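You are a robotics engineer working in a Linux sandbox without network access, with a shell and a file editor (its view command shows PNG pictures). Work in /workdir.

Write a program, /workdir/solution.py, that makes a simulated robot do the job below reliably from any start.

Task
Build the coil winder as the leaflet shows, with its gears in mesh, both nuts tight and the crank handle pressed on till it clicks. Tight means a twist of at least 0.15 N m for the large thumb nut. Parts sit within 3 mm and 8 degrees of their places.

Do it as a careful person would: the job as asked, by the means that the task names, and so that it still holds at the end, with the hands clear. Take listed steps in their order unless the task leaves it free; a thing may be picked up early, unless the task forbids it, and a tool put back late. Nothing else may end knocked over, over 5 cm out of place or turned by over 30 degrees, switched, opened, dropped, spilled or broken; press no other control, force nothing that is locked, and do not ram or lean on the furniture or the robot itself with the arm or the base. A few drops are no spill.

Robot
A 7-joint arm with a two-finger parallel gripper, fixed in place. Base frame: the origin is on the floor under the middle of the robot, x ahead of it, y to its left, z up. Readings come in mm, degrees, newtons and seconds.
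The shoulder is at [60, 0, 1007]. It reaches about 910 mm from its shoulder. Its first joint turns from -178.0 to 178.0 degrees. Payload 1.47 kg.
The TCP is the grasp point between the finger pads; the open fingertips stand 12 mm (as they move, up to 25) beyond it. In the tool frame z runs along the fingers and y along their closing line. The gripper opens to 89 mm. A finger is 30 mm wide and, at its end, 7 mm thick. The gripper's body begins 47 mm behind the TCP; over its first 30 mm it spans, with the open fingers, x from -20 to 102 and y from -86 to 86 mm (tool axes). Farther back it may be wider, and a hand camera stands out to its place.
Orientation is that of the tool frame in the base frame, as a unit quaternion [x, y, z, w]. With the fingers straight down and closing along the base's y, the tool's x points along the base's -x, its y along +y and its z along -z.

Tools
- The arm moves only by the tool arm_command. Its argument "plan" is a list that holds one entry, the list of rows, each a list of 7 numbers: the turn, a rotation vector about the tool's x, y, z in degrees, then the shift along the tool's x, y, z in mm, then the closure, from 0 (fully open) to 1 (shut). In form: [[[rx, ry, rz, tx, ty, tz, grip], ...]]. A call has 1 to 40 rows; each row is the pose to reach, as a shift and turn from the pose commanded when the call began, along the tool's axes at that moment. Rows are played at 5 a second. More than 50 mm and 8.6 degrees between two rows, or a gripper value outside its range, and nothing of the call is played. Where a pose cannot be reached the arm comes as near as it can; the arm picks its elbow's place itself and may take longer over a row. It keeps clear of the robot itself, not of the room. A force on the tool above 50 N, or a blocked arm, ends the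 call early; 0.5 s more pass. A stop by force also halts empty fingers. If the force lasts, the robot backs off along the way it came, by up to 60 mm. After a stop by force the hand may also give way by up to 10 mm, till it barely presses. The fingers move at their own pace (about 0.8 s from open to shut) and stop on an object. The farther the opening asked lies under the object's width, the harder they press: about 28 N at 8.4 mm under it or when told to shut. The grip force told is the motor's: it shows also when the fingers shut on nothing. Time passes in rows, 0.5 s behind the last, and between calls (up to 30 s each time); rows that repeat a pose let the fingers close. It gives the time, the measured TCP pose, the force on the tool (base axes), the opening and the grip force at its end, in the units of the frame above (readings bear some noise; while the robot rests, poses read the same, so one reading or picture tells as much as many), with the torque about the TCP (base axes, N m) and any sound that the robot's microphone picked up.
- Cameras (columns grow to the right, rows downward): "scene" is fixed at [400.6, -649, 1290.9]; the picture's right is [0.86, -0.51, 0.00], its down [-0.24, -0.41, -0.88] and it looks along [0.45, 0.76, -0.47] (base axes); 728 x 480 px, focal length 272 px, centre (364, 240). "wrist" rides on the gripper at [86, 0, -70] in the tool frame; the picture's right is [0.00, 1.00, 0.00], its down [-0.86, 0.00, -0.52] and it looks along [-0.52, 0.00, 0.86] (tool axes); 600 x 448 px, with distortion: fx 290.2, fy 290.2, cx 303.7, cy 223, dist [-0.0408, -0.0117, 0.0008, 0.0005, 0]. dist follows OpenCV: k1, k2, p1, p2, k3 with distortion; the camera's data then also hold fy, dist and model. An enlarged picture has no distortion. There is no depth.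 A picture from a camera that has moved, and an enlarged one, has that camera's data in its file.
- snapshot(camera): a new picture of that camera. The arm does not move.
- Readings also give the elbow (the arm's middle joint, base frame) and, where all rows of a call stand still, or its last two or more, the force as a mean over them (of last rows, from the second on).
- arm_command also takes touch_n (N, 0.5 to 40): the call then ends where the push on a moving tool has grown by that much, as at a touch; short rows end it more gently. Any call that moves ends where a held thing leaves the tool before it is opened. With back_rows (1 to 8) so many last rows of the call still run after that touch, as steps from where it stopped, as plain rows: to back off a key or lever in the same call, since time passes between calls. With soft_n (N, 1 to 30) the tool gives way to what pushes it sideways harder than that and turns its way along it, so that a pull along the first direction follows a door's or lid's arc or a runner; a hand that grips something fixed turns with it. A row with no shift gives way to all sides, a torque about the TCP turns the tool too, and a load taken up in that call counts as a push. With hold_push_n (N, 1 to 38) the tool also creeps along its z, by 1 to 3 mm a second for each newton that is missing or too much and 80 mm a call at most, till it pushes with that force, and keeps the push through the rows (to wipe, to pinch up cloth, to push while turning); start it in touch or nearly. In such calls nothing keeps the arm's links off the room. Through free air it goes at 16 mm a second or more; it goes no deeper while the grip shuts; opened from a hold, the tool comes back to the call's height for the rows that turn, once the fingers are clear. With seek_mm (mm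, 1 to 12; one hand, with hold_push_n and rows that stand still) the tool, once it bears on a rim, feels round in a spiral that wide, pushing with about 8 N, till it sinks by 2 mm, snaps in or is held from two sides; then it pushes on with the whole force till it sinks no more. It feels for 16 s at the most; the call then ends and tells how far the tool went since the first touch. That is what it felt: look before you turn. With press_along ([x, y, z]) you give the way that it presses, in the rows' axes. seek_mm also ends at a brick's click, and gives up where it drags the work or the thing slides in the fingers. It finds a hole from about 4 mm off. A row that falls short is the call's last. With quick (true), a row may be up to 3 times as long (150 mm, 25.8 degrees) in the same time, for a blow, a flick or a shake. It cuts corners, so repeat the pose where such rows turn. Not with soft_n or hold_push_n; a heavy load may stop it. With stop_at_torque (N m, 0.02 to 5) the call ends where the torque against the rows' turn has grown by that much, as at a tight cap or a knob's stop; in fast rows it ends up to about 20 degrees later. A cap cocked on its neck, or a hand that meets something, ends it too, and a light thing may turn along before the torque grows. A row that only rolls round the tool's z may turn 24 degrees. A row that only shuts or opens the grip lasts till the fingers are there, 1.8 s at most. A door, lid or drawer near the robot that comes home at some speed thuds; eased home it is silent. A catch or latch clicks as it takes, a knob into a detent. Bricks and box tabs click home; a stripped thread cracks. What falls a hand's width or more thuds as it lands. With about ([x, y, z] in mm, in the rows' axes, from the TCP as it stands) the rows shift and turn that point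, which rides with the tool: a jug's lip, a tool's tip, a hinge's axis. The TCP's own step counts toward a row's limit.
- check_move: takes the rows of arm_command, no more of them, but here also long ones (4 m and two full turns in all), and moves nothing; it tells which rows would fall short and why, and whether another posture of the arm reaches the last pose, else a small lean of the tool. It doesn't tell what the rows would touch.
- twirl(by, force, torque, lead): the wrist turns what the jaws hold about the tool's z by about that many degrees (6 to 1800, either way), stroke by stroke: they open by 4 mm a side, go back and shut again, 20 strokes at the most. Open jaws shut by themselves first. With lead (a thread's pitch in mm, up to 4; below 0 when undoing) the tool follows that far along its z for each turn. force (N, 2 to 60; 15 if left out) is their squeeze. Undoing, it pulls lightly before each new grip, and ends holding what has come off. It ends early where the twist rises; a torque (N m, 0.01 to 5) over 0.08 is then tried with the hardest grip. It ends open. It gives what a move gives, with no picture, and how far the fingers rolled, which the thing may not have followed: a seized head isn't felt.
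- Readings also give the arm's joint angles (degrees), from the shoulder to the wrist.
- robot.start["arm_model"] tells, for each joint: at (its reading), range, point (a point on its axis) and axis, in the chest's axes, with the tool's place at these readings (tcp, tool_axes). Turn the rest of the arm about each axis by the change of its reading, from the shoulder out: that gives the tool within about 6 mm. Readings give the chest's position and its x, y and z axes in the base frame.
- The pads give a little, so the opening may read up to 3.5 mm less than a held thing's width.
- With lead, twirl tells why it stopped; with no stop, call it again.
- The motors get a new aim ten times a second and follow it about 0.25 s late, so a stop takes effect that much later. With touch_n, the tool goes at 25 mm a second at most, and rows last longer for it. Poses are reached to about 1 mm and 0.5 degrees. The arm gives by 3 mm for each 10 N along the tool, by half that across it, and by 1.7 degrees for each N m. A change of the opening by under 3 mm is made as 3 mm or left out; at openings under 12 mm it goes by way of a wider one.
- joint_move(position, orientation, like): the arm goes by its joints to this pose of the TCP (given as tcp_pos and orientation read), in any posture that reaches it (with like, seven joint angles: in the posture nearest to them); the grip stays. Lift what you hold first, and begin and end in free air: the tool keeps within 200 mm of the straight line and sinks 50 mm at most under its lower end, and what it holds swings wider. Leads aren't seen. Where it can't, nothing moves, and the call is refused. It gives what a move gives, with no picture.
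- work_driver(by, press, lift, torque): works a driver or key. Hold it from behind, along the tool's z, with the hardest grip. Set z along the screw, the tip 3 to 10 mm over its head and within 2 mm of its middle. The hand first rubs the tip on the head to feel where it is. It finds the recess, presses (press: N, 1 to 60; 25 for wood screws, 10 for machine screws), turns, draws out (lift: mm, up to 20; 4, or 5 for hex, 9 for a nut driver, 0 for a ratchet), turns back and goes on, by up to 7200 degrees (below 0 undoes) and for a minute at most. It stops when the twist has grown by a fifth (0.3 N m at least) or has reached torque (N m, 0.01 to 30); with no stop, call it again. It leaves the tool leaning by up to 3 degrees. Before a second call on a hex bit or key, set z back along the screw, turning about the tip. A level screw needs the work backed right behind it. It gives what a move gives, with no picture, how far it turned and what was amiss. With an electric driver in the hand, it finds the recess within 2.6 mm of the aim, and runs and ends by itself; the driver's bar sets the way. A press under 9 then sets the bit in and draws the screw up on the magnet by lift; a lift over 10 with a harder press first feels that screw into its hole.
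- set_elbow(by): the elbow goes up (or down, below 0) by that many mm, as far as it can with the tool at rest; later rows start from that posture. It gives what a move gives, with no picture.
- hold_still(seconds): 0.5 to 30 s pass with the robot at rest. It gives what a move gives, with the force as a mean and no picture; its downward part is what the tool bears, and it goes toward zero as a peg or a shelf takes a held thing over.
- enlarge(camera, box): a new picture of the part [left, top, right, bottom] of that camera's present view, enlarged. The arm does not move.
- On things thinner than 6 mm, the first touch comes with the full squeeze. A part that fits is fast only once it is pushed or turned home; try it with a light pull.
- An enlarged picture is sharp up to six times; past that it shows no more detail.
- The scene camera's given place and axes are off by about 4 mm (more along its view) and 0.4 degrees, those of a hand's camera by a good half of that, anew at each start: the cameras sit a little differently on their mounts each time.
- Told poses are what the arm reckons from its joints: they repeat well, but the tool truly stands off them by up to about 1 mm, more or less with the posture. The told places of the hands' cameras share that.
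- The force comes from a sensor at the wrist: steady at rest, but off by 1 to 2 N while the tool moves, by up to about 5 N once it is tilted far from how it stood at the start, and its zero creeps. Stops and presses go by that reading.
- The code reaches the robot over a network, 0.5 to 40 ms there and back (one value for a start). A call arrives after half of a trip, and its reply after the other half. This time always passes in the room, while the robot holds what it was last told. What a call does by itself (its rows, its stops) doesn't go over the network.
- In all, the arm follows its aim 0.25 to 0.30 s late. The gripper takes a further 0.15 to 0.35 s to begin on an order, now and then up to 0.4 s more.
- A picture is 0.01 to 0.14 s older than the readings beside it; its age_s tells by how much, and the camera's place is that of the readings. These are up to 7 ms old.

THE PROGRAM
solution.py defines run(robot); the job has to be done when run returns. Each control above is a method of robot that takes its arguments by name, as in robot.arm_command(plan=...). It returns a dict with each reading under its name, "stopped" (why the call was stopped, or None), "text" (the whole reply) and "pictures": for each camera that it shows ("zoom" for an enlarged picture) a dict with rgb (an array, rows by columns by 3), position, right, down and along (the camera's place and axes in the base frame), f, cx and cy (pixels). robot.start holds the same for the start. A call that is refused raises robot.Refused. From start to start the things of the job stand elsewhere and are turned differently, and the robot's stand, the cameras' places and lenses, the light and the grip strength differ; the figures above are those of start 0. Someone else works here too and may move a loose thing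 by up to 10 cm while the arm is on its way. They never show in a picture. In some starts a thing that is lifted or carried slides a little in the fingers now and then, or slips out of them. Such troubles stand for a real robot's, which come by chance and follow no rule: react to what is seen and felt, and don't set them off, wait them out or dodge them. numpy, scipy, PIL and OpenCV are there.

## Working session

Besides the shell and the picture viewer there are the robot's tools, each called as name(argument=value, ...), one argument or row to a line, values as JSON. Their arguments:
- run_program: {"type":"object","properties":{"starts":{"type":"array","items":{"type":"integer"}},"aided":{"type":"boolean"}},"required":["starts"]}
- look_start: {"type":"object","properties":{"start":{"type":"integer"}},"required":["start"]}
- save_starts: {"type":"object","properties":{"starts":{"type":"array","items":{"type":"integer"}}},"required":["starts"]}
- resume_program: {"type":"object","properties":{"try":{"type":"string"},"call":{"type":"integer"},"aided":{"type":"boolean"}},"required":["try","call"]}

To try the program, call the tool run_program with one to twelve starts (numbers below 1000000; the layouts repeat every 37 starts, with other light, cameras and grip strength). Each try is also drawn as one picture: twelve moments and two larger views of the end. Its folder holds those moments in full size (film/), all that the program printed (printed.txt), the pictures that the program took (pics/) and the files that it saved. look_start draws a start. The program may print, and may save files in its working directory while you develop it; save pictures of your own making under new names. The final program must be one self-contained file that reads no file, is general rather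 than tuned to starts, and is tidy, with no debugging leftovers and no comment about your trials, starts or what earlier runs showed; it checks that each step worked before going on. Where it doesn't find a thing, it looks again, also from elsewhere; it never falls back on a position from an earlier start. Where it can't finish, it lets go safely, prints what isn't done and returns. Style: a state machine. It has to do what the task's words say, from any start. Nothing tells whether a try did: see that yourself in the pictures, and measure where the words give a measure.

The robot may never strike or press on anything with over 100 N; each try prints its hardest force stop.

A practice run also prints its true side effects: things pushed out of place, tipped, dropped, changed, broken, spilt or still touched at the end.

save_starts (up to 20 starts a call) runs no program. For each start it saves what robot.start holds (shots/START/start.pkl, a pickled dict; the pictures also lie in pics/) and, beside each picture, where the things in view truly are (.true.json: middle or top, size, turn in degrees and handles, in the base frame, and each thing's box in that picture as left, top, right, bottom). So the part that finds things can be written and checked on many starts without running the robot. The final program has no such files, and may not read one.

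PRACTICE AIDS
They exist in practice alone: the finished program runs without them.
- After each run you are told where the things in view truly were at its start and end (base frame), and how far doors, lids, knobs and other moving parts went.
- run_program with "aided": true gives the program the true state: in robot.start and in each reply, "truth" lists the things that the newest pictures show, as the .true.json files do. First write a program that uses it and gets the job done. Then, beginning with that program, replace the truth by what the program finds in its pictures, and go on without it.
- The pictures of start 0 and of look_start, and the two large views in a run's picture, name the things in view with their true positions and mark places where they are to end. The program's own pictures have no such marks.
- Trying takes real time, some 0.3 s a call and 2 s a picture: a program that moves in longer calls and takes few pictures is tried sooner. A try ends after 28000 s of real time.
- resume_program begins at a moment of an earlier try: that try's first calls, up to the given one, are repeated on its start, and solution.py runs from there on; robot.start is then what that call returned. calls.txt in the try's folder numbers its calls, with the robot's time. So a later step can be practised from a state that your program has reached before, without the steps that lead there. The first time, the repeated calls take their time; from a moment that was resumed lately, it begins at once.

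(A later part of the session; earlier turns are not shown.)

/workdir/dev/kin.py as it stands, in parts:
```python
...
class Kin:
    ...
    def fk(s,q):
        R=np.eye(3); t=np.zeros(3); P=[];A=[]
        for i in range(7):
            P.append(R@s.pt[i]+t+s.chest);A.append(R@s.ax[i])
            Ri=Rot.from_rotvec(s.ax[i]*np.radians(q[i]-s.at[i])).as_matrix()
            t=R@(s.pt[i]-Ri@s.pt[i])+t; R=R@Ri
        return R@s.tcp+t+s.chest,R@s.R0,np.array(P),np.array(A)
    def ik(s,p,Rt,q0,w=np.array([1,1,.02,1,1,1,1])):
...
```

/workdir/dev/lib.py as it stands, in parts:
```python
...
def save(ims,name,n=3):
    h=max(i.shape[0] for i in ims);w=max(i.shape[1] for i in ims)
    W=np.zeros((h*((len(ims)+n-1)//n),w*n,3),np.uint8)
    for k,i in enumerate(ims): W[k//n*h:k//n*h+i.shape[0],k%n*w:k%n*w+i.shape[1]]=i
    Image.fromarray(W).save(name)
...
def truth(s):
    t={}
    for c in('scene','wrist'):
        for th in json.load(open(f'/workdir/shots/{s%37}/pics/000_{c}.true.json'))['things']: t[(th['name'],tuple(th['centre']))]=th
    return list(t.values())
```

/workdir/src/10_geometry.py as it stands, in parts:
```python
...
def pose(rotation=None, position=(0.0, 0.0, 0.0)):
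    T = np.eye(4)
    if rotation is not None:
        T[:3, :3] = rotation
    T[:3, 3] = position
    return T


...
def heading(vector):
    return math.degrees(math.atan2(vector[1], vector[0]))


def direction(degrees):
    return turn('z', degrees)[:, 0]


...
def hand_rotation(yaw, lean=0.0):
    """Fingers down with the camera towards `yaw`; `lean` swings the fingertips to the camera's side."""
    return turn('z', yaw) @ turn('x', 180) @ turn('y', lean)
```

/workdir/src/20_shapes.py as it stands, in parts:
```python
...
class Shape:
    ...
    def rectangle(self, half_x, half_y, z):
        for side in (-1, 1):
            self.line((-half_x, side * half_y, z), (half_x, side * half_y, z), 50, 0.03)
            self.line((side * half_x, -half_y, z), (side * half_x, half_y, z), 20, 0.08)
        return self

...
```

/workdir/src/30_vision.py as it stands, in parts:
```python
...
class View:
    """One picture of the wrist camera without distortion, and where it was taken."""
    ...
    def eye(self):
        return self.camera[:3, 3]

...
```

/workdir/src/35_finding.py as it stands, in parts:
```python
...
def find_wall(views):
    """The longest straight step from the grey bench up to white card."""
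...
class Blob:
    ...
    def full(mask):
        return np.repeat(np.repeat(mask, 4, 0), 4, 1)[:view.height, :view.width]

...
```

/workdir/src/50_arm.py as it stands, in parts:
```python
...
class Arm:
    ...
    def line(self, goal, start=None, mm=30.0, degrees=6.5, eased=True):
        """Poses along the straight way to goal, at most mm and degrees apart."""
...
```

```bash
cd /workdir; cat src/30_vision.py src/35_finding.py src/50_arm.py
```

```text
# ---------------------------------------------------------------- measuring in pictures

MOUNT = pose(turn('y', -31.12) @ turn('z', 90), (85.7, 0.0, -70.8))  # the wrist camera in the tool frame


def told_pose(picture):
    axes = Rotation.from_matrix(np.c_[picture['right'], picture['down'], picture['along']])
    return pose(axes.as_matrix(), picture['position'])


class View:
    """One picture of the wrist camera without distortion, and where it was taken."""

    def __init__(self, picture, correction, opening):
        self.f, self.cx, self.cy = picture['f'], picture['cx'] - 0.5, picture['cy'] - 0.5
        self.rgb = picture['rgb']
        if picture.get('dist') is not None:
            matrix = np.array([[self.f, 0, self.cx], [0, picture['fy'], self.cy], [0, 0, 1]])
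            self.rgb = cv2.undistort(self.rgb, matrix, np.array(picture['dist'], float))
        self.height, self.width = self.rgb.shape[:2]
        self.told = told_pose(picture)
        self.tool = self.told @ inverse(MOUNT)
        self.camera = self.told @ correction
        self.opening = opening
        self._smooth = {}

    @property
    def eye(self):
        return self.camera[:3, 3]

    def smooth(self, sigma):
        if sigma not in self._smooth:
            self._smooth[sigma] = cv2.GaussianBlur(self.rgb.astype(np.float32), (0, 0), sigma)
        return self._smooth[sigma]

    def project(self, points):
        local = apply(inverse(self.camera), points)
        return local[..., :2] / np.maximum(local[..., 2:], 1e-3) * self.f + (self.cx, self.cy)

    def inside(self, pixels, border=3):
        return ((pixels >= border) & (pixels < (self.width - 1 - border, self.height - 1 - border))).all(-1)

    def on_level(self, pixels, z):
        """Where the rays through these pixels meet the height z."""
        pixels = np.asarray(pixels, float)
        rays = np.concatenate([(pixels - (self.cx, self.cy)) / self.f, np.ones(pixels.shape[:-1] + (1,))], -1)
        rays = rays @ self.camera[:3, :3].T
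        return self.eye + rays * ((z - self.eye[2]) / np.minimum(rays[..., 2:], -1e-3))

    def pixels_per_mm(self, point):
        return self.f / max(apply(inverse(self.camera), point)[2], 1.0)

    def sample(self, pixels, sigma):
        """Colours at pixels, an array of shape (a, b, 2)."""
        return cv2.remap(self.smooth(sigma), pixels.astype(np.float32), None, cv2.INTER_LINEAR,
                         borderMode=cv2.BORDER_REPLICATE)

    def unhidden(self, points, others):
        """Which points are hidden neither by the fingers nor by others, a list of (shape, pose)."""
        free = np.ones(len(points), bool)
        for shape, T in [(finger_shape(self.opening), self.tool)] + list(others):
            back = inverse(T)
            free &= ~shape.hides(apply(back, points), apply(back, self.eye), 0.7)
        return free

    def edges(self, shape, T, others):
        """The shape's visible edge points and tangents, in its own frame."""
        eye = apply(inverse(T), self.eye)
        points, tangents = shape.edges(eye)
        world = apply(T, points)
        seen = self.inside(self.project(world)) & ~shape.hides(points, eye, -0.12)
        seen &= self.unhidden(world, others)
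        return points[seen], tangents[seen]

    def normals(self, world, tangents):
        """Pixels of edge points, and the directions across the edges there."""
        pixels = self.project(world)
        along = self.project(world + 0.05 * tangents) - pixels
        along /= np.linalg.norm(along, axis=-1, keepdims=True) + 1e-12
        return pixels, np.stack([-along[..., 1], along[..., 0]], -1)


def contrast(before, after):
    """Size of a colour step, counted for more in the dark."""
    level = (before + after).mean(-1) / 2
    return np.linalg.norm(after - before, axis=-1) / np.sqrt((level + 25) / 150)


def find_edges(view, pixels, normals, reach):
    """For each point the offset along its normal to the most likely edge, and that edge's contrast."""
    step = max(0.5, reach / 14)
    offsets = np.arange(-round(reach / step) - 2, round(reach / step) + 3) * step
    line = pixels[:, None] + offsets[None, :, None] * normals[:, None]
    sideways = np.c_[normals[:, 1], -normals[:, 0]][:, None] * 1.2
    sigma = 0.7 if step < 0.9 else 1.3
    colours = sum(view.sample(line + k * sideways, sigma) for k in (-1, 0, 1)) / 3
    slope = np.linalg.norm(colours[:, 2:] - colours[:, :-2], axis=-1)
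    strength = contrast(colours[:, :-2], colours[:, 2:]) / (2 * min(step, 1.0))
    peak = (slope[:, 1:-1] >= slope[:, :-2]) & (slope[:, 1:-1] > slope[:, 2:])
    merit = peak * np.minimum(strength[:, 1:-1], 22.0) * np.exp(-(offsets[2:-2] / reach) ** 2)
    rows, best = np.arange(len(pixels)), merit.argmax(1)
    a, b, c = (slope[rows, best + k] for k in range(3))
    fine = np.clip((a - c) / (2 * np.minimum(a - 2 * b + c, -1e-6)), -0.5, 0.5)
    return offsets[best + 2] + fine * step, strength[rows, best + 1] * peak[rows, best]


def edge_weight(strength):
    return np.clip((strength - 3.0) / 12.0, 0.0, 1.0)


class Fit:
    """A shape's pose as measured; quality is the share of its visible edges found in place."""

    def __init__(self, T, quality=0.0, matches=()):
        self.T, self.quality, self.matches = T, quality, matches


def refine(views, shape, T, sigma, others=(), reaches=(2.5, 1.5, 0.9, 0.5, 0.3, 0.3)):
    """Pulls the shape's edges onto those of the views.

    sigma is how far the pose may be from T (mm along x, y, z, then degrees about them);
    reaches is how far edges are sought in each round (mm).
    """
    prior, stiffness = T, 1 / np.r_[sigma[:3], np.radians(sigma[3:])] ** 2
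    for reach in reaches:
        matches = []
        for view in views:
            points, tangents = view.edges(shape, T, others)
            if len(points) >= 8:
                pixels, normals = view.normals(apply(T, points), tangents @ T[:3, :3].T)
                span = max(2.0, reach * view.pixels_per_mm(T[:3, 3]))
                offset, strength = find_edges(view, pixels, normals, span)
                matches.append((view, points, pixels + offset[:, None] * normals, normals, strength, span))
        if not matches:
            return Fit(prior)
        for _ in range(4):
            normal_matrix, pull = np.diag(stiffness), stiffness * difference(prior, T)
            for view, points, found, normals, strength, span in matches:
                world = apply(T, points)
                local = apply(inverse(view.camera), world)
                error = ((found - view.project(world)) * normals).sum(1)
                slope = np.c_[normals, -(normals * local[:, :2]).sum(1) / local[:, 2]]
                slope = (slope * view.f / local[:, 2:]) @ view.camera[:3, :3].T
                jacobian = np.c_[slope, np.cross(world - T[:3, 3], slope)]
                scale = 0.3 * span
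                weight = edge_weight(strength) / (1 + (error / scale) ** 2) ** 2 / (scale ** 2 + 1.0)
                normal_matrix += jacobian.T @ (jacobian * weight[:, None])
                pull += jacobian.T @ (weight * error)
            T = nudged(T, np.linalg.solve(normal_matrix, pull))
    hits = []
    for view, points, found, normals, strength, span in matches:
        error = ((found - view.project(apply(T, points))) * normals).sum(1)
        hits.append((np.abs(error) < 0.5 * span) & (strength > 5.0))
    return Fit(T, float(np.concatenate(hits).mean()), matches)
# ---------------------------------------------------------------- finding things

HUES = {'red': (340, 369), 'orange': (9, 31), 'yellow': (31, 65), 'teal': (160, 198),
        'blue': (205, 243), 'purple': (248, 295)}


class Wall:
    """The line along the feet of the leaflets, which stand behind the work."""

    def __init__(self, angle, distance):
        self.normal, self.distance = direction(angle), distance

    def gap(self, points):
        """How far the points are in front of the line."""
        return self.distance - np.asarray(points)[..., :2] @ self.normal[:2]


def find_wall(views):
    """The longest straight step from the grey bench up to white card."""
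    def best_line(angles, distances, half):
        scores = np.zeros((len(angles), len(distances)))
        for row, angle in enumerate(angles):
            along = np.arange(-600, 900, 12.0)[None, :, None] * direction(angle + 90)
            line = distances[:, None, None] * direction(angle) + along + BENCH_Z * UP
            for view in views:
                front, back = (view.project(line + s * half * direction(angle)) for s in (-1, 1))
                seen = view.inside(front) & view.inside(back)
                front, back = (view.sample(p, 0.7).min(-1) + 5 for p in (front, back))
                scores[row] += (np.clip(back / front - 1.1, -0.1, 0.25) * seen * (front > 60)).sum(1)
        row, column = np.unravel_index(scores.argmax(), scores.shape)
        return angles[row], distances[column]

    angle, distance = best_line(np.arange(-60, 91, 1.5), np.arange(500, 1000, 5.0), 7.0)
    return Wall(*best_line(angle + np.arange(-2, 2.1, 0.25), distance + np.arange(-20, 21.0), 3.0))


class Blob:
    """A patch that stands out from the bench; doubt grows with a slanted or cut-off view of it."""

    def __init__(self, colour, outline, area, doubt):
        self.colour, self.area, self.doubt = colour, area, doubt
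        centre, size, angle = cv2.minAreaRect(outline[:, :2].astype(np.float32))
        self.centre = np.array([*centre, BENCH_Z])
        self.length, self.width = max(size), min(size)
        self.angle = angle if size[0] > size[1] else angle + 90

    def distance(self, point):
        """From the point to the patch's edge, below zero inside it."""
        axis, half = direction(self.angle), (self.length - self.width) / 2
        nearest = self.centre + axis * np.clip((point - self.centre) @ axis, -half, half)
        return apart(point, nearest) - self.width / 2


def colour_masks(view, bench):
    """Masks by colour name, with the bench taken as neutral grey."""
    image = view.smooth(0.7)
    image = image / np.median(image[bench], axis=0)
    hue, saturation, value = cv2.split(cv2.cvtColor(image.astype(np.float32), cv2.COLOR_RGB2HSV))
    masks = {}
    for name, (low, high) in HUES.items():
        least = 0.5 if name == 'blue' else 0.22
        masks[name] = ((hue - low) % 360 < high - low) & (saturation > least) & (saturation * value > 0.13)
    grey = image.mean(-1)
    small = cv2.resize(np.where(bench & (saturation < 0.2), grey, 1.0), None, fx=0.25, fy=0.25,
                       interpolation=cv2.INTER_AREA)
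    window = int(np.clip(9 * view.f / (view.eye[2] - BENCH_Z), 6, 25)) * 2 + 1
    around = cv2.medianBlur(np.clip(small * 120, 0, 255).astype(np.uint8), window)
    around = cv2.resize(around, (view.width, view.height)).astype(np.float32) / 120
    masks['white'] = (grey > 1.16 * around) & (saturation < 0.16) & bench
    masks['black'] = (value < 0.58 * around) & (saturation * value < 0.16) & bench
    return masks


def find_blobs(view, wall, others=()):
    """The patches on the bench in this view, leaving out what others, a list of (shape, pose), hide."""
    grid = np.stack(np.meshgrid(np.arange(2, view.width + 2, 4), np.arange(2, view.height + 2, 4)), -1)
    ground = view.on_level(grid, BENCH_Z)
    free = view.unhidden(ground.reshape(-1, 3), others).reshape(grid.shape[:2])
    free = cv2.erode(free.astype(np.uint8), np.ones((3, 3))) > 0
    free &= np.linalg.norm(ground - view.eye, axis=-1) < 2.2 * (view.eye[2] - BENCH_Z)

    def full(mask):
        return np.repeat(np.repeat(mask, 4, 0), 4, 1)[:view.height, :view.width]

    gap = wall.gap(ground)
    bench = full(free & (gap > 7) & (gap < BENCH_DEPTH - 4))
    near = full(free & (gap > 3) & (gap < BENCH_DEPTH + 30))
    if bench.sum() < 2000:
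        return []
    border = cv2.erode(near.astype(np.uint8), np.ones((5, 5)), borderValue=0) == 0
    blobs = []
    for colour, mask in colour_masks(view, bench).items():
        mask = cv2.morphologyEx((mask & near).astype(np.uint8), cv2.MORPH_CLOSE, np.ones((3, 3)))
        for contour in cv2.findContours(mask, cv2.RETR_EXTERNAL, cv2.CHAIN_APPROX_NONE)[0]:
            pixels = contour[:, 0]
            if len(pixels) < 12:
                continue
            outline = view.on_level(pixels, BENCH_Z + (26 if colour == 'white' else 13))
            area = cv2.contourArea(outline[:, :2].astype(np.float32))
            if area > 90:
                slant = apart(outline.mean(0), view.eye) / (view.eye[2] - BENCH_Z)
                blobs.append(Blob(colour, outline, area, slant + 2.0 * border[pixels[:, 1], pixels[:, 0]].any()))
    coloured = [b for b in blobs if b.colour in HUES]
    return coloured + [b for b in blobs if b.colour not in HUES and b.length < 60 and b.width > 9
                       and all(c.distance(b.centre) > 7 for c in coloured)]


def merge_blobs(blobs):
    """Keeps the best sighting of each patch."""
    kept = []
    for blob in sorted(blobs, key=lambda b: b.doubt):
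        if all(k.colour != blob.colour or k.distance(blob.centre) > 6 for k in kept):
            kept.append(blob)
    return kept


def base_guesses(blobs):
    """Poses at which an orange, a teal and a yellow spot lie in a row as on the base."""
    spots = [[b for b in blobs if b.colour == colour and b.length < 45] for colour in ('orange', 'teal', 'yellow')]
    guesses = []
    for first, middle, last in itertools.product(*spots):
        error = abs(apart(first.centre, last.centre) - 2 * AXLE) + apart((first.centre + last.centre) / 2, middle.centre)
        if error < 14:
            guesses.append((error, upright(middle.centre, heading(last.centre - first.centre))))
    return [T for _, T in sorted(guesses, key=lambda g: g[0])]


def edge_scores(view, shape, T, steps, others, blur):
    """How well the shape's edges lie on those of the view, for T nudged by each of steps."""
    points, tangents = view.edges(shape, T, others)
    if len(points) < 12:
        return np.zeros(len(steps))
    every = max(1, len(points) // 150)
    arms, tangents = points[::every] @ T[:3, :3].T, tangents[::every] @ T[:3, :3].T
    turns = Rotation.from_rotvec(steps[:, 3:]).as_matrix().transpose(0, 2, 1)
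    pixels, normals = view.normals(arms @ turns + (T[:3, 3] + steps[:, :3])[:, None], tangents @ turns)
    span = max(1.0, round(2 * blur * view.pixels_per_mm(T[:3, 3])) / 2)
    before, after = (view.sample(pixels + s * span * normals, 0.6 * span) for s in (-1, 1))
    return (np.sqrt(np.minimum(contrast(before, after), 70.0) / 70.0) * view.inside(pixels)).mean(1)


def search(view, shape, T, others, blur, *sweeps):
    """The best pose on a grid; each sweep is a step (6 numbers) and the multiples of it to try."""
    steps = np.zeros((1, 6))
    for step, multiples in sweeps:
        steps = (steps[:, None] + np.outer(multiples, step)[None]).reshape(-1, 6)
    scores = np.concatenate([edge_scores(view, shape, T, steps[k:k + 2000], others, blur)
                             for k in range(0, len(steps), 2000)])
    return nudged(T, steps[scores.argmax()])


def slide(axis, reach, step):
    return np.r_[axis, 0, 0, 0], np.arange(-round(reach / step), round(reach / step) + 1) * step


def swing(axis, reach, step):
    return np.r_[0, 0, 0, np.radians(axis)], np.arange(-round(reach / step), round(reach / step) + 1) * step


def slides(reach, step):
    return slide((1, 0, 0), reach, step), slide((0, 1, 0), reach, step)


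def fit_standing(view, kind, T, reach, others=(), turned=True):
    """Measures a part that stands upright within reach of T; turned says that its yaw is unknown."""
    if kind is PLATE:
        T = search(view, kind.shape, T, others, 1.5, *slides(reach, 1.5), swing(UP, 6, 1.0))
    elif turned or not kind.period:
        T = search(view, kind.rough, T, others, 0.8, *slides(reach, 0.8))
        if kind.period:
            T = search(view, kind.shape, T, others, 0.5, *slides(1.2, 0.6), swing(UP, kind.period / 2, 1.5))
    else:
        T = search(view, kind.shape, T, others, 0.6, *slides(reach, 0.6), swing(UP, 6, 1.5))
    sigma = (3, 3, 1.0, 0.01, 0.01, 5 if kind.period else 0.01)
    return refine([view], kind.shape, T, sigma, others, (1.2, 0.8, 0.5, 0.3, 0.3))
# ---------------------------------------------------------------- the arm


class Setback(Exception):
    """A step did not work out."""


class Arm:
    """Moves the hand and takes pictures, in terms of poses in the base frame."""

    def __init__(self, robot):
        self.robot = robot
        self.correction = np.eye(4)
        self.grip = 1 - robot.start['gripper_width'] / FULL_OPENING
        self._take(robot.start)

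    def _take(self, reply):
        self.reply = reply
        self.opening = float(reply['gripper_width'])
        self.picture = reply.get('pictures', {}).get('wrist')
        self.tool = pose(Rotation.from_quat(reply['orientation']).as_matrix(), reply['tcp_pos'])
        return reply

    @property
    def force(self):
        return np.array(self.reply.get('mean force', self.reply['force']), float)

    @property
    def clicked(self):
        return 'click' in self.reply['text']

    def view(self):
        """The wrist camera's whole picture."""
        if self.picture is None:
            self.picture = self.robot.snapshot(camera='wrist')['pictures']['wrist']
        return View(self.picture, self.correction, round(self.opening))

    def zoom(self, centre, radius):
        """An enlarged picture of the ball of this radius about centre."""
        whole = self.view()
        middle = whole.project(centre)
        half = np.array([1.34, 1.0]) * max(37.0, radius * whole.pixels_per_mm(centre))
        size = np.array([whole.width, whole.height], float)
        half = np.minimum(half, size / 2)
        middle = np.clip(middle, half, size - half)
        box = [int(round(v)) for v in np.r_[middle - half, middle + half]]
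        picture = self.robot.enlarge(camera='wrist', box=box)['pictures']['zoom']
        return View(picture, self.correction, whole.opening)

    def rows(self, poses):
        steps = [inverse(self.tool) @ T for T in poses]
        grip = float(np.clip(self.grip, 0, 1))
        return [[*np.degrees(vector_of(S[:3, :3])).tolist(), *S[:3, 3].tolist(), grip] for S in steps]

    def play(self, poses, **options):
        """Goes through the poses; returns why it stopped early, or None."""
        for first in range(0, len(poses), 40):
            reply = self._take(self.robot.arm_command(plan=[self.rows(poses[first:first + 40])], **options))
            if reply['stopped']:
                return reply['stopped']
        return None

    def line(self, goal, start=None, mm=30.0, degrees=6.5, eased=True):
        """Poses along the straight way to goal, at most mm and degrees apart."""
        start = self.tool if start is None else start
        step = difference(goal, start)
        length = max(np.linalg.norm(step[:3]) / mm, math.degrees(np.linalg.norm(step[3:])) / degrees)
        count = max(1, math.ceil(length * (1.3 if eased else 1.0)))
        share = np.arange(1, count + 1) / count
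        if eased:
            share = (share + (1 - np.cos(np.pi * share)) / 2) / 2
        return [nudged(start, step * s) for s in share]

    def move(self, *goals, **options):
        """Straight from goal to goal through free air."""
        poses, start = [], self.tool
        for goal in goals:
            poses += self.line(goal, start, **options)
            start = goal
        stopped = self.play(poses)
        if stopped:
            raise Setback(f'the arm stopped on its way: {stopped}')

    def settle(self, goal, mm=0.25, degrees=0.15):
        """Moves to goal and takes out what is left of the error."""
        for _ in range(4):
            error = difference(goal, self.tool)
            if np.linalg.norm(error[:3]) < mm and math.degrees(np.linalg.norm(error[3:])) < degrees:
                return
            self.move(goal, mm=15.0)

    def feel(self, goal, newtons, mm=4.0):
        """Goes towards goal until it touches something; returns whether it did."""
        return self.play(self.line(goal, mm=mm, eased=False), touch_n=newtons) is not None

    def open_to(self, opening):
        self.grip = 1 - min(opening, FULL_OPENING) / FULL_OPENING
        self.play([self.tool] * 2)

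    def shut(self):
        self.grip = 1.0
        self.play([self.tool] * 2)

    def jump(self, goal, like):
        """Goes by the joints, to the posture nearest to like."""
        self._take(self.robot.joint_move(position=goal[:3, 3].tolist(), like=[float(a) for a in like],
                                         orientation=Rotation.from_matrix(goal[:3, :3]).as_quat().tolist()))
```

```bash
cd /workdir; cat dev/lib.py dev/measure.py dev/kin.py dev/x_survey.py; cat /tmp/t.py; nproc; free -g
```

```text
import glob,pickle,json,sys,re
for f in sorted(glob.glob('/workdir/src/*.py')): exec(compile(open(f).read(),f,'exec'))
from PIL import Image
np.set_printoptions(precision=2,suppress=True,linewidth=160)
def draw(view,shape,T,others=(),S=1,im=None):
    if im is None: im=cv2.resize(view.rgb,None,fx=S,fy=S,interpolation=cv2.INTER_CUBIC)
    p,t=view.edges(shape,T,others)
    for u in view.project(apply(T,p)): cv2.circle(im,tuple(np.round(((u+.5)*S-.5)*16).astype(int)),16,(0,255,0),-1,cv2.LINE_AA,4)
    return im
def save(ims,name,n=3):
    h=max(i.shape[0] for i in ims);w=max(i.shape[1] for i in ims)
    W=np.zeros((h*((len(ims)+n-1)//n),w*n,3),np.uint8)
    for k,i in enumerate(ims): W[k//n*h:k//n*h+i.shape[0],k%n*w:k%n*w+i.shape[1]]=i
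    Image.fromarray(W).save(name)
def loadpic(path):
    d=json.load(open(path[:-4]+'.json')); d={k:(np.array(v) if isinstance(v,list) else v) for k,v in d.items()}
    d['rgb']=np.array(Image.open(path).convert('RGB')); return d
def truth(s):
    t={}
    for c in('scene','wrist'):
        for th in json.load(open(f'/workdir/shots/{s%37}/pics/000_{c}.true.json'))['things']: t[(th['name'],tuple(th['centre']))]=th
    return list(t.values())
import sys,pickle
for f in ('00_head','10_geometry','20_shapes','30_vision'): exec(open(f'/workdir/src/{f}.py').read())
def finger_shape(w): return Shape()
np.set_printoptions(precision=2,suppress=True,linewidth=160)
D=pickle.load(open('/workdir/runs/005_start0/data.pkl','rb'))
def draw(view,shape,T,others=(),S=2):
    im=cv2.resize(view.rgb,None,fx=S,fy=S,interpolation=cv2.INTER_CUBIC)
    p,t=view.edges(shape,T,others)
    for u in view.project(apply(T,p)): cv2.circle(im,tuple(np.round(((u+.5)*S-.5)*16).astype(int)),20,(0,255,0),-1,cv2.LINE_AA,4)
    return im
def save(ims,name,n=3):
    from PIL import Image
    h=max(i.shape[0] for i in ims);w=max(i.shape[1] for i in ims)
    W=np.zeros((h*((len(ims)+n-1)//n),w*n,3),np.uint8)
    for k,i in enumerate(ims): W[k//n*h:k//n*h+i.shape[0],k%n*w:k%n*w+i.shape[1]]=i
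    Image.fromarray(W).save(name)
def base(d):
    s=Shape().rectangle(d['hx'],d['hy'],d['zt']).box((-106,-45,0),(106,45,9))
    for x in(-d['pitch'],0,d['pitch']):
        s.ring(d['disc'],d['zd'],48,x).ring(d['wr'],d['zw'],32,x).ring(d['tip'],d['zp'],16,x).ring(d['pr'],d['zp']-1,16,x).cylinder(d['pr'],11,44,x)
    for x in(-d['stud'],d['stud']):
        s.ring(d['tip'],d['zs'],16,x).ring(d['pr'],d['zd'],16,x).cylinder(d['pr'],10,48,x)
    return s
def bundle(names,build,d,free,T,corr,fit_corr=False,per_view=(.3,.05),rounds=(1.5,1,.6,.4,.3,.3),zsig=.3,verbose=True,tilt=.05):
    views=[View(D[n],corr,0) for n in names]
    x=np.zeros(len(free)+12+6*len(views)); x[:len(free)]=[d[k] for k in free]; nf=len(free)
    def unpack(x):
        dd=dict(d,**dict(zip(free,x[:nf])))
        c=corr@nudged(np.eye(4),x[nf+6:nf+12]*[1,1,1,.01,.01,.01])
        for i,v in enumerate(views):
            v.camera=nudged(v.tool,x[nf+12+6*i:nf+18+6*i]*[1,1,1,.01,.01,.01])@MOUNT@c
        return dd,nudged(T,x[nf:nf+6]*[1,1,1,.01,.01,.01]),c
    for reach in rounds:
        dd,Tn,c=unpack(x); sh=build(dd); M=[]
        for v in views:
            eye=apply(inverse(Tn),v.eye); p,t=sh.edges(eye); w=apply(Tn,p)
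            ok=v.inside(v.project(w))&~sh.hides(p,eye,-.12)
            px,n=v.normals(w[ok],t[ok]@Tn[:3,:3].T); span=max(2,reach*v.pixels_per_mm(Tn[:3,3]))
            o,st=find_edges(v,px,n,span); M.append((eye,ok,px+o[:,None]*n,n,np.sqrt(edge_weight(st)),span))
        def res(x):
            dd,Tn,c=unpack(x); sh=build(dd); r=[]
            for v,(eye,ok,fo,n,w,span) in zip(views,M):
                e=((fo-v.project(apply(Tn,sh.edges(eye)[0][ok])))*n).sum(1)/(.3*span)
                r.append(w*e/np.sqrt(1+e*e))
            r.append(x[nf+6:nf+12]/([2,2,2,.5,.5,.5] if fit_corr else 1e-3))
            r.append((x[nf+12:].reshape(-1,6)/([per_view[0]]*3+[per_view[1]*1.745]*3)).ravel()*2)
            r.append(x[nf:nf+6]/[5,5,zsig,tilt,tilt,50]); r.append((x[:nf]-[d[k] for k in free])/3)
            return np.concatenate(r)
        x=least_squares(res,x,max_nfev=6).x
    dd,Tn,c=unpack(x)
    if verbose: print({k:round(dd[k],2) for k in free},Tn[:3,3],round(yaw_of(Tn),2),round(tilt_of(Tn),2))
    return dd,Tn,c,views,x[nf+12:].reshape(-1,6)
import numpy as np, pickle
from scipy.spatial.transform import Rotation as Rot
class Kin:
    def __init__(s,start):
        m=start['arm_model']; s.at=np.array(m['at']); s.pt=np.array(m['point']); s.ax=np.array(m['axis']); s.ax/=np.linalg.norm(s.ax,axis=1)[:,None]
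        s.tcp=np.array(m['tcp']); s.R0=np.array(m['tool_axes']).T; s.rng=np.array(m['range']); s.chest=np.array(start['chest position'])
    def fk(s,q):
        R=np.eye(3); t=np.zeros(3); P=[];A=[]
        for i in range(7):
            P.append(R@s.pt[i]+t+s.chest);A.append(R@s.ax[i])
            Ri=Rot.from_rotvec(s.ax[i]*np.radians(q[i]-s.at[i])).as_matrix()
            t=R@(s.pt[i]-Ri@s.pt[i])+t; R=R@Ri
        return R@s.tcp+t+s.chest,R@s.R0,np.array(P),np.array(A)
    def ik(s,p,Rt,q0,w=np.array([1,1,.02,1,1,1,1])):
        q=np.array(q0,float)
        for it in range(100):
            x,R,P,A=s.fk(q)
            e=np.r_[p-x,200*Rot.from_matrix(Rt@R.T).as_rotvec()]
            if np.linalg.norm(e)<.05: return q
            J=np.r_[np.cross(A,x-P).T,200*A.T]*w
            dq=np.degrees(w*(J.T@np.linalg.solve(J@J.T+25*np.eye(6),e)))
            q+=dq*min(1,20/np.abs(dq).max())
        return None
import pickle
def run(robot):
    arm=Arm(robot); out=[]
    arm.move(shifted(arm.tool,(1090-arm.tool[2,3])*UP))
    S=np.array([60.,0,0])
    def P(r,az,lean): return pose(hand_rotation(az,lean),S+r*direction(az)+1045*UP)
    arm.jump(shifted(P(470,-10,15),45*UP),[-10,0,0,110,0,55,0])
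    for r,az,lean in ((470,-10,15),(470,35,15),(470,80,15),(660,88,20),(660,58,20),(660,25,20),(660,-10,20)):
        arm.move(P(r,az,lean))
        arm.view(); out.append(arm.picture)
    pickle.dump(out,open('survey.pkl','wb'))
exec(open('/workdir/dev/lib.py').read())
import time
G=pickle.load(open('/workdir/runs/006_start0/data.pkl','rb'))['scene']; v=View(G,np.eye(4),0)
for foot,apex in (((363,281),(431.6,7.4)),):
    f=v.on_level(foot,732); r=v.on_level(apex,0)-v.eye; print('fin',f,v.eye+r*(f[1]-v.eye[1])/r[1])
COL={'orange crank gear':'orange','teal double gear':'teal','purple riser':'purple','yellow spindle gear':'yellow','walnut top plate':'orange','white pillar':'white','red hand wheel':'red','blue bobbin':'blue','large thumb nut':'yellow','black crank handle':'black'}
stats={}
def check(s,V,brief):
    t=time.time(); w=find_wall(V); t1=time.time()-t
    B=merge_blobs([b for v in V for b in find_blobs(v,w)]); g=base_guesses(B); used=set(); miss=[]
    T=truth(s); bc=T[0]['centre']
    for th in T:
        if th['name'] not in COL: continue
        c=[b for b in B if b.colour==COL[th['name']] and apart(b.centre,th['centre'])<(14 if 'plate' not in th['name'] else 40)]
        if not c:
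            p=np.array([th['centre']],float)
            if any(v.inside(v.project(p),15)[0] and v.unhidden(p,[])[0] for v in V): miss.append(th['name'][:12])
            continue
        used|={id(b) for b in c}
        if c[0].doubt<2: stats.setdefault(th['name'],[]).append((c[0].area,c[0].length,c[0].width,apart(c[0].centre,th['centre'])))
    ex=[f'{b.colour[:3]}{int(b.area)}@{b.centre[:2].astype(int)}' for b in B if id(b) not in used and apart(b.centre,bc)>50]
    print(s,'wall',round(heading(w.normal),1),w.distance,round(t1,1),'base',[round(apart(x[:3,3],bc),1) for x in g],'miss',miss,'extra',len(ex),'' if brief else ex)
for s in (5,19,11,2): check(s,[View(p,np.eye(4),89) for p in pickle.load(open(f'/workdir/runs/008_start{s}/survey.pkl','rb'))],False)
for s in range(20): check(s,[View(pickle.load(open(f'/workdir/shots/{s}/start.pkl','rb'))['pictures']['wrist'],np.eye(4),89)],True)
for k,a in stats.items(): a=np.array(a); print(k,len(a),a.min(0).round(),np.median(a,0).round(),a.max(0).round())
2
               total        used        free      shared  buff/cache   available
Mem:               3           0           3           0           0           3
Swap:              0           0           0
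```

View /workdir/start0/pics/000_scene.png

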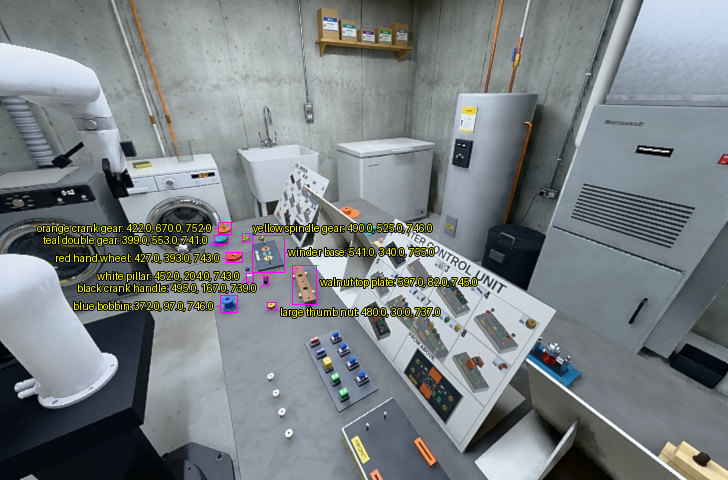

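```bash
cd /workdir; cat > /tmp/l.py <<'E'
exec(open('/workdir/dev/lib.py').read())
import matplotlib
E
python3 -c "import matplotlib; print(matplotlib.__version__)"; cat > /tmp/l.py <<'E'
exec(open('/workdir/dev/lib.py').read())
for th in truth(0): print(th)
E
python3 /tmp/l.py
```

```text
{'name': 'winder base', 'centre': [541.0, 340.0, 755.0], 'size': [212.0, 90.0, 51.0], 'yaw': -95.0, 'tilt': 0, 'foot_top_z': [730.0, 781.0], 'box': [265, 280, 379, 324]}
{'name': 'orange crank gear', 'centre': [422.0, 670.0, 752.0], 'size': [56.0, 56.0, 44.0], 'yaw': 165.0, 'tilt': 0, 'foot_top_z': [730.0, 774.0], 'box': [491, 237, 526, 270]}
{'name': 'teal double gear', 'centre': [399.0, 553.0, 741.0], 'size': [56.0, 56.0, 22.0], 'yaw': -129.0, 'tilt': 0, 'foot_top_z': [730.0, 752.0], 'box': [433, 230, 469, 261]}
{'name': 'purple riser', 'centre': [455.0, 275.0, 736.0], 'size': [16.0, 16.0, 12.0], 'yaw': -110.0, 'tilt': 0, 'foot_top_z': [730.0, 742.0], 'box': [281, 262, 291, 273]}
{'name': 'yellow spindle gear', 'centre': [490.0, 525.0, 746.0], 'size': [27.0, 27.0, 32.0], 'yaw': -139.0, 'tilt': 0, 'foot_top_z': [730.0, 762.0], 'box': [412, 275, 427, 289]}
{'name': 'walnut top plate', 'centre': [597.0, 82.0, 745.0], 'size': [204.0, 36.0, 6.0], 'yaw': -97.0, 'tilt': 0, 'foot_top_z': [742.0, 748.0], 'box': [190, 317, 244, 335]}
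{'name': 'white pillar', 'centre': [452.0, 204.0, 743.0], 'size': [18.0, 18.0, 26.0], 'yaw': -170.0, 'tilt': 0, 'foot_top_z': [730.0, 756.0], 'box': [239, 260, 252, 278]}
{'name': 'red hand wheel', 'centre': [427.0, 393.0, 743.0], 'size': [58.0, 58.0, 26.0], 'yaw': -80.0, 'tilt': 0, 'foot_top_z': [730.0, 756.0], 'box': [336, 240, 371, 270]}
{'name': 'blue bobbin', 'centre': [372.0, 97.0, 746.0], 'size': [38.0, 38.0, 32.0], 'yaw': -13.0, 'tilt': 0, 'foot_top_z': [730.0, 762.0], 'box': [159, 217, 189, 247]}
{'name': 'large thumb nut', 'centre': [552.0, 492.0, 737.0], 'size': [23.0, 23.0, 13.0], 'yaw': 25.0, 'tilt': 0, 'foot_top_z': [730.0, 743.0], 'box': [391, 300, 404, 312]}
{'name': 'large thumb nut', 'centre': [480.0, 30.0, 737.0], 'size': [23.0, 23.0, 13.0], 'yaw': -6.0, 'tilt': 0, 'foot_top_z': [730.0, 743.0], 'box': [148, 273, 162, 284]}
{'name': 'black crank handle', 'centre': [495.0, 167.0, 739.0], 'size': [18.0, 18.0, 27.0], 'yaw': -103.0, 'tilt': 87, 'foot_top_z': [729.0, 748.0], 'box': [220, 280, 237, 292]}Traceback (most recent call last):
  File "<string>", line 1, in <module>
    import matplotlib; print(matplotlib.__version__)
    ^^^^^^^^^^^^^^^^^
ModuleNotFoundError: No module named 'matplotlib'
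```

```bash
cd /workdir; ls runs/008_start5 runs/008_start5/*/ | head -50; cat runs/008_start5/calls.txt | head -30
```

```text
runs/008_start5:
calls.txt
film
film.png
pics
printed.txt
solution.py
survey.pkl

runs/008_start5/film/:
00_0s.png
01_0s.png
02_6s.png
03_6s.png
04_13s.png
05_13s.png
06_19s.png
07_19s.png
08_27s.png
09_27s.png
10_27s.png
11_27s.png

runs/008_start5/pics/:
000_scene.json
000_scene.png
000_wrist.json
000_wrist.png
005_wrist.json
005_wrist.png
007_wrist.json
007_wrist.png
010_wrist.json
010_wrist.png
012_wrist.json
012_wrist.png
015_wrist.json
015_wrist.png
017_wrist.json
017_wrist.png
020_wrist.json
020_wrist.png
1 1.1 s arm_command
2 4.6 s joint_move
3 5.5 s arm_command
4 5.5 s snapshot
5 9.3 s arm_command
6 9.3 s snapshot
7 13.1 s arm_command
8 13.1 s snapshot
9 15.4 s arm_command
10 15.4 s snapshot
11 19.0 s arm_command
12 19.0 s snapshot
13 22.9 s arm_command
14 23.0 s snapshot
15 27.3 s arm_command
16 27.3 s snapshot
```

```bash
cd /workdir; cat > dev/layouts.py <<'E'
exec(open('/workdir/dev/lib.py').read())
ims=[]
for s in range(20):
    T=truth(s)
    V=View(pickle.load(open(f'/workdir/shots/{s}/start.pkl','rb'))['pictures']['wrist'],np.eye(4),89)
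    w=find_wall([V])
    im=np.full((400,320,3),255,np.uint8); S=0.38
    px=lambda p:(int((p[0]-80)*S),int((900-p[1])*S))
    cv2.circle(im,px((60,0)),int(722*S),(200,200,255),1)
    for d in (w.distance,w.distance-345):
        a=w.normal*d; t=direction(heading(w.normal)+90)
        cv2.line(im,px(a-1500*t),px(a+1500*t),(120,120,120),1)
    COL={'orange':(255,120,0),'teal':(0,160,160),'purple':(140,0,200),'yellow':(210,200,0),'walnut':(120,60,20),'white':(150,150,150),'red':(220,0,0),'blue':(0,0,220),'large':(180,140,40),'black':(0,0,0),'winder':(60,60,60)}
    for th in T:
        c=COL.get(th['name'].split()[0],(0,255,0))
        if th['size'][0]>100:
            b=cv2.boxPoints(((0,0),tuple(th['size'][:2]),th['yaw']))+th['centre'][:2]
            cv2.polylines(im,[np.array([px(p) for p in b])],True,c,1)
        else: cv2.circle(im,px(th['centre']),max(2,int(th['size'][0]/2*S)),c,-1)
    cv2.putText(im,f'{s} n={len(T)}',(5,15),0,.5,(0,0,0))
    cv2.rectangle(im,(0,0),(319,399),(0,0,0))
    ims.append(im)
save(ims,'/tmp/lay.png',5)
E
rm -f /tmp/lay.png; python3 dev/layouts.py
```

```text
(no output)
```

View /tmp/lay.png

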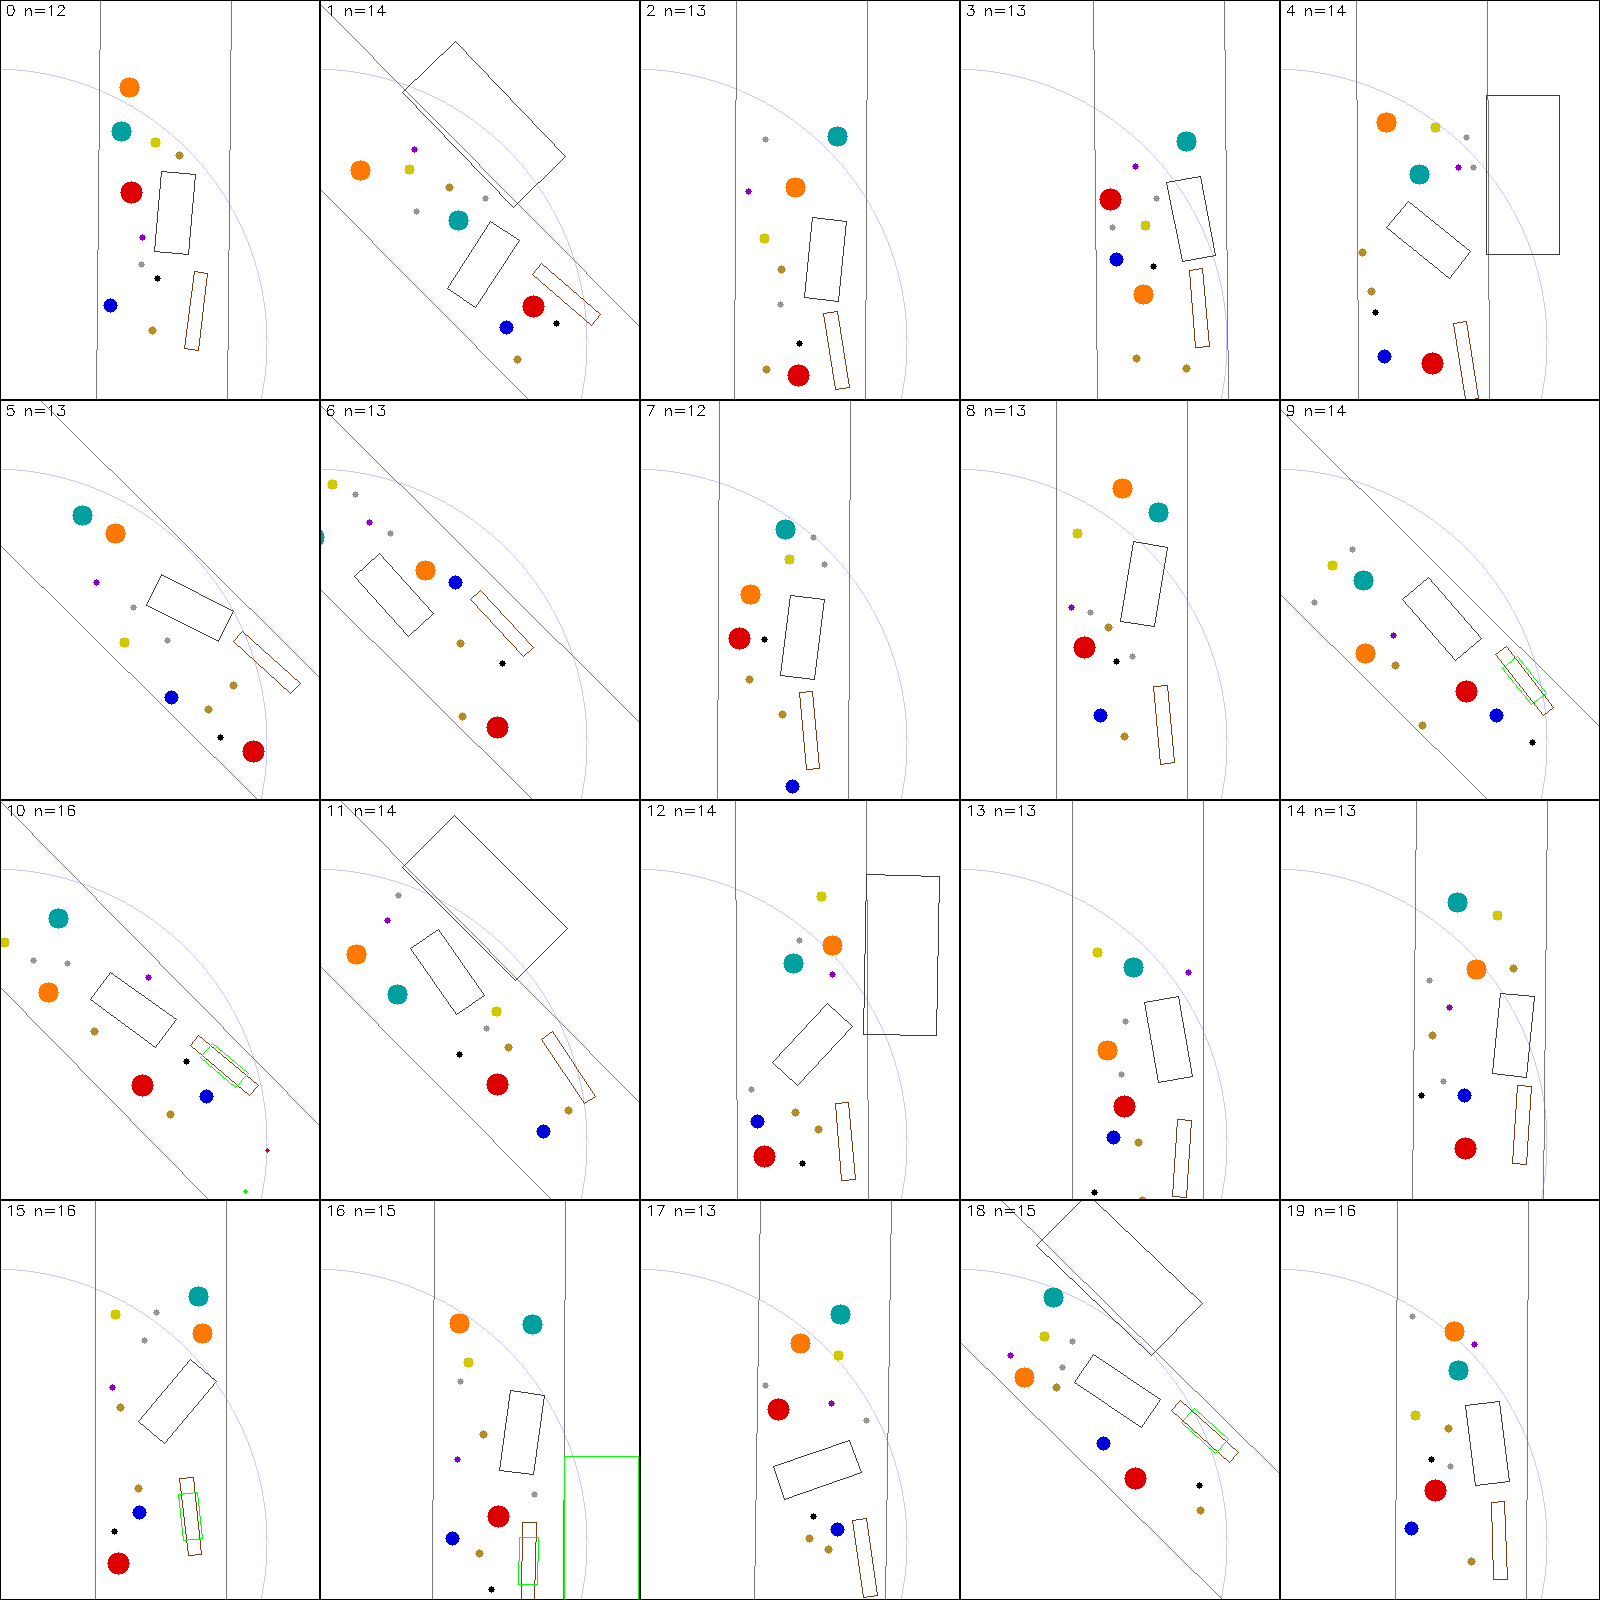

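```bash
cd /workdir; cat > /tmp/k.py <<'E'
exec(open('/workdir/dev/lib.py').read())
exec(open('/workdir/dev/kin.py').read())
for s in (0,1,5,14):
    st=pickle.load(open(f'shots/{s}/start.pkl','rb')); k=Kin(st)
    print(s,st['chest position'],st['tcp_pos'],k.fk(st['joint angles'])[2][1],st['joint angles'])
print(st['arm_model']['range']); print(st.keys())
print('j6 (wrist dist) for camera outward, z=750')
def wd(T):
    p=T[:3,3]-247*T[:3,2]-(60,0,1007); ax=p@T[:3,2]; return math.hypot(np.linalg.norm(p-ax*T[:3,2])-76,ax)
for r in (330,400,500,600,650,700,750,800,850):
    row=[]
    for lean in (-30,-15,0,10,20,30,40,60):
        T=pose(hand_rotation(0,lean),(60+r,0,755))
        q=k.ik(T[:3,3],T[:3,:3],[0,0,0,90,0,60,0])
        row.append('   ---    ' if q is None else f'{q[5]:4.0f}({wd(T):3.0f}) ')
    print(r,*row)
print('sideways')
for r in (400,500,600,700):
  for yaw in (45,90,135):
    row=[]
    for lean in (-30,15,30,60):
        q=np.array([0,0,0,90,0,60,0.])
        for f in np.linspace(0,1,12):
            T=pose(hand_rotation(yaw*min(1,2*f),lean*max(0,2*f-1)),(60+r,0,755))
            if q is not None: q=k.ik(T[:3,3],T[:3,:3],q,w=np.ones(7))
        row.append('---' if q is None else str(q.round().astype(int)).replace('  ',' '))
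    print(r,yaw,*row)
E
python3 /tmp/k.py
```

```text
0 [-0.0, 0.1, 1007.1] [203.9, 306.4, 1070.2] [  60.     0.1 1007.1] [63.4, -27.2, 1.2, 125.8, 0.5, 81.4, -115.6]
1 [0.1, 0.1, 1007.0] [235.7, 273.1, 1010.6] [  60.1    0.1 1007. ] [57.8, -30.0, -0.4, 137.6, -0.2, 72.4, -122.5]
5 [0.2, -0.1, 1007.0] [440.5, 107.3, 1027.3] [  60.2   -0.1 1007. ] [90.7, -37.8, -58.0, 121.5, -31.7, 82.2, -136.2]
14 [-0.2, 0.1, 1006.9] [249.2, 441.5, 1049.3] [  59.8    0.1 1006.9] [66.4, 0.2, 0.4, 103.2, 0.0, 76.7, -113.2]
[[-175.0, 175.0], [-116.0, 118.0], [-175.0, 175.0], [-3.0, 181.0], [-175.0, 175.0], [-95.0, 178.0], [-175.0, 175.0]]
dict_keys(['stopped', 'text', 'time_s', 'tcp_pos', 'orientation', 'force', 'wrist_torque', 'gripper_width', 'gripper_force', 'joint angles', 'elbow', 'chest position', 'chest axes', 'pictures', 'arm_model'])
j6 (wrist dist) for camera outward, z=750
330   60(388)    41(321)    20(254)     4(213)   -15(180)   -39(160)   -65(159)  -108(166) 
400   67(458)    46(391)    24(324)     8(283)   -10(248)   -30(224)   -52(214)   -92(233) 
500   79(558)    56(491)    33(424)    16(383)    -1(347)   -19(320)   -38(304)   -73(315) 
600    ---       70(591)    44(524)    27(483)    10(446)    -8(418)   -25(399)   -58(399) 
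650    ---       84(641)    51(574)    33(533)    16(496)    -2(467)   -19(447)   -51(443) 
700    ---        ---       62(624)    41(583)    23(546)     5(516)   -12(496)   -43(488) 
750    ---        ---        ---       54(633)    32(596)    13(566)    -5(545)   -35(535) 
800    ---        ---        ---        ---       48(646)    23(615)     5(594)   -26(582) 
850    ---        ---        ---        ---        ---        ---       20(643)   -14(629) 
sideways
400 45 [ 7 26  2 121 -21 60 -22] [-26 11 25 150 33 11 -78] [ -54  17  52 148  81  10 -130] [ -74  31  49 148  99  36 -173]
400 90 [ 9 17  2 136 -47 43 -39] [ -29  15  24 142  20  28 -114] [ -40  20  29 138  34  37 -132] [ -53  37  29 125  41  61 -149]
400 135 [ 8 11 -5 147 -88 21 -47] [ -29  19  25 133  2  41 -142] [ -33  28  25 121  7  57 -148] [ -35  52  24  94  11  90 -151]
500 45 [ 7 41  1 95 -20 70 -26] [-24 25 22 131  9 17 -59] [-52 33 48 136 25  4 -83] [ -86  74  67 141  19  -7 -113]
500 90 [ 8 30  2 115 -42 49 -47] [-32 30 28 121  2 34 -99] [ -45  36  36 117  14  40 -114] [ -58  55  43 106  24  58 -130]
500 135 [ 6 23 -3 130 -74 21 -63] [ -32  36  31 110 -10  51 -132] [ -34  46  32  95  -5  68 -138] [ -30  74  32  55  4 106 -140]
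600 45 [ 7 63  0 55 -18 87 -33] [-19 38 18 107  1 27 -52] [-38 42 35 115 11 12 -69] [ -71  75  64 121  11  -2 -100]
600 90 [ 8 45  2 89 -38 57 -56] [-27 45 27 94 -6 45 -93] [ -36  52  35  91  4  49 -104] [ -47  70  44  78  16  66 -119]
600 135 [ 1 36  2 110 -61 26 -78] [ -25  54  31  79 -16  64 -129] [ -23  67  32  55 -10  86 -135] ---
700 45 --- [-13 55 15 75 -1 41 -50] [-26 54 27 87  7 25 -63] [-54 77 60 96 13  8 -97]
700 90 [ 9 70  0 44 -31 73 -70] [-15 67 23 53 -7 64 -93] [ -21  73  30  46  1  69 -101] ---
700 135 [ 2 51  3 84 -47 33 -94] --- --- ---
```

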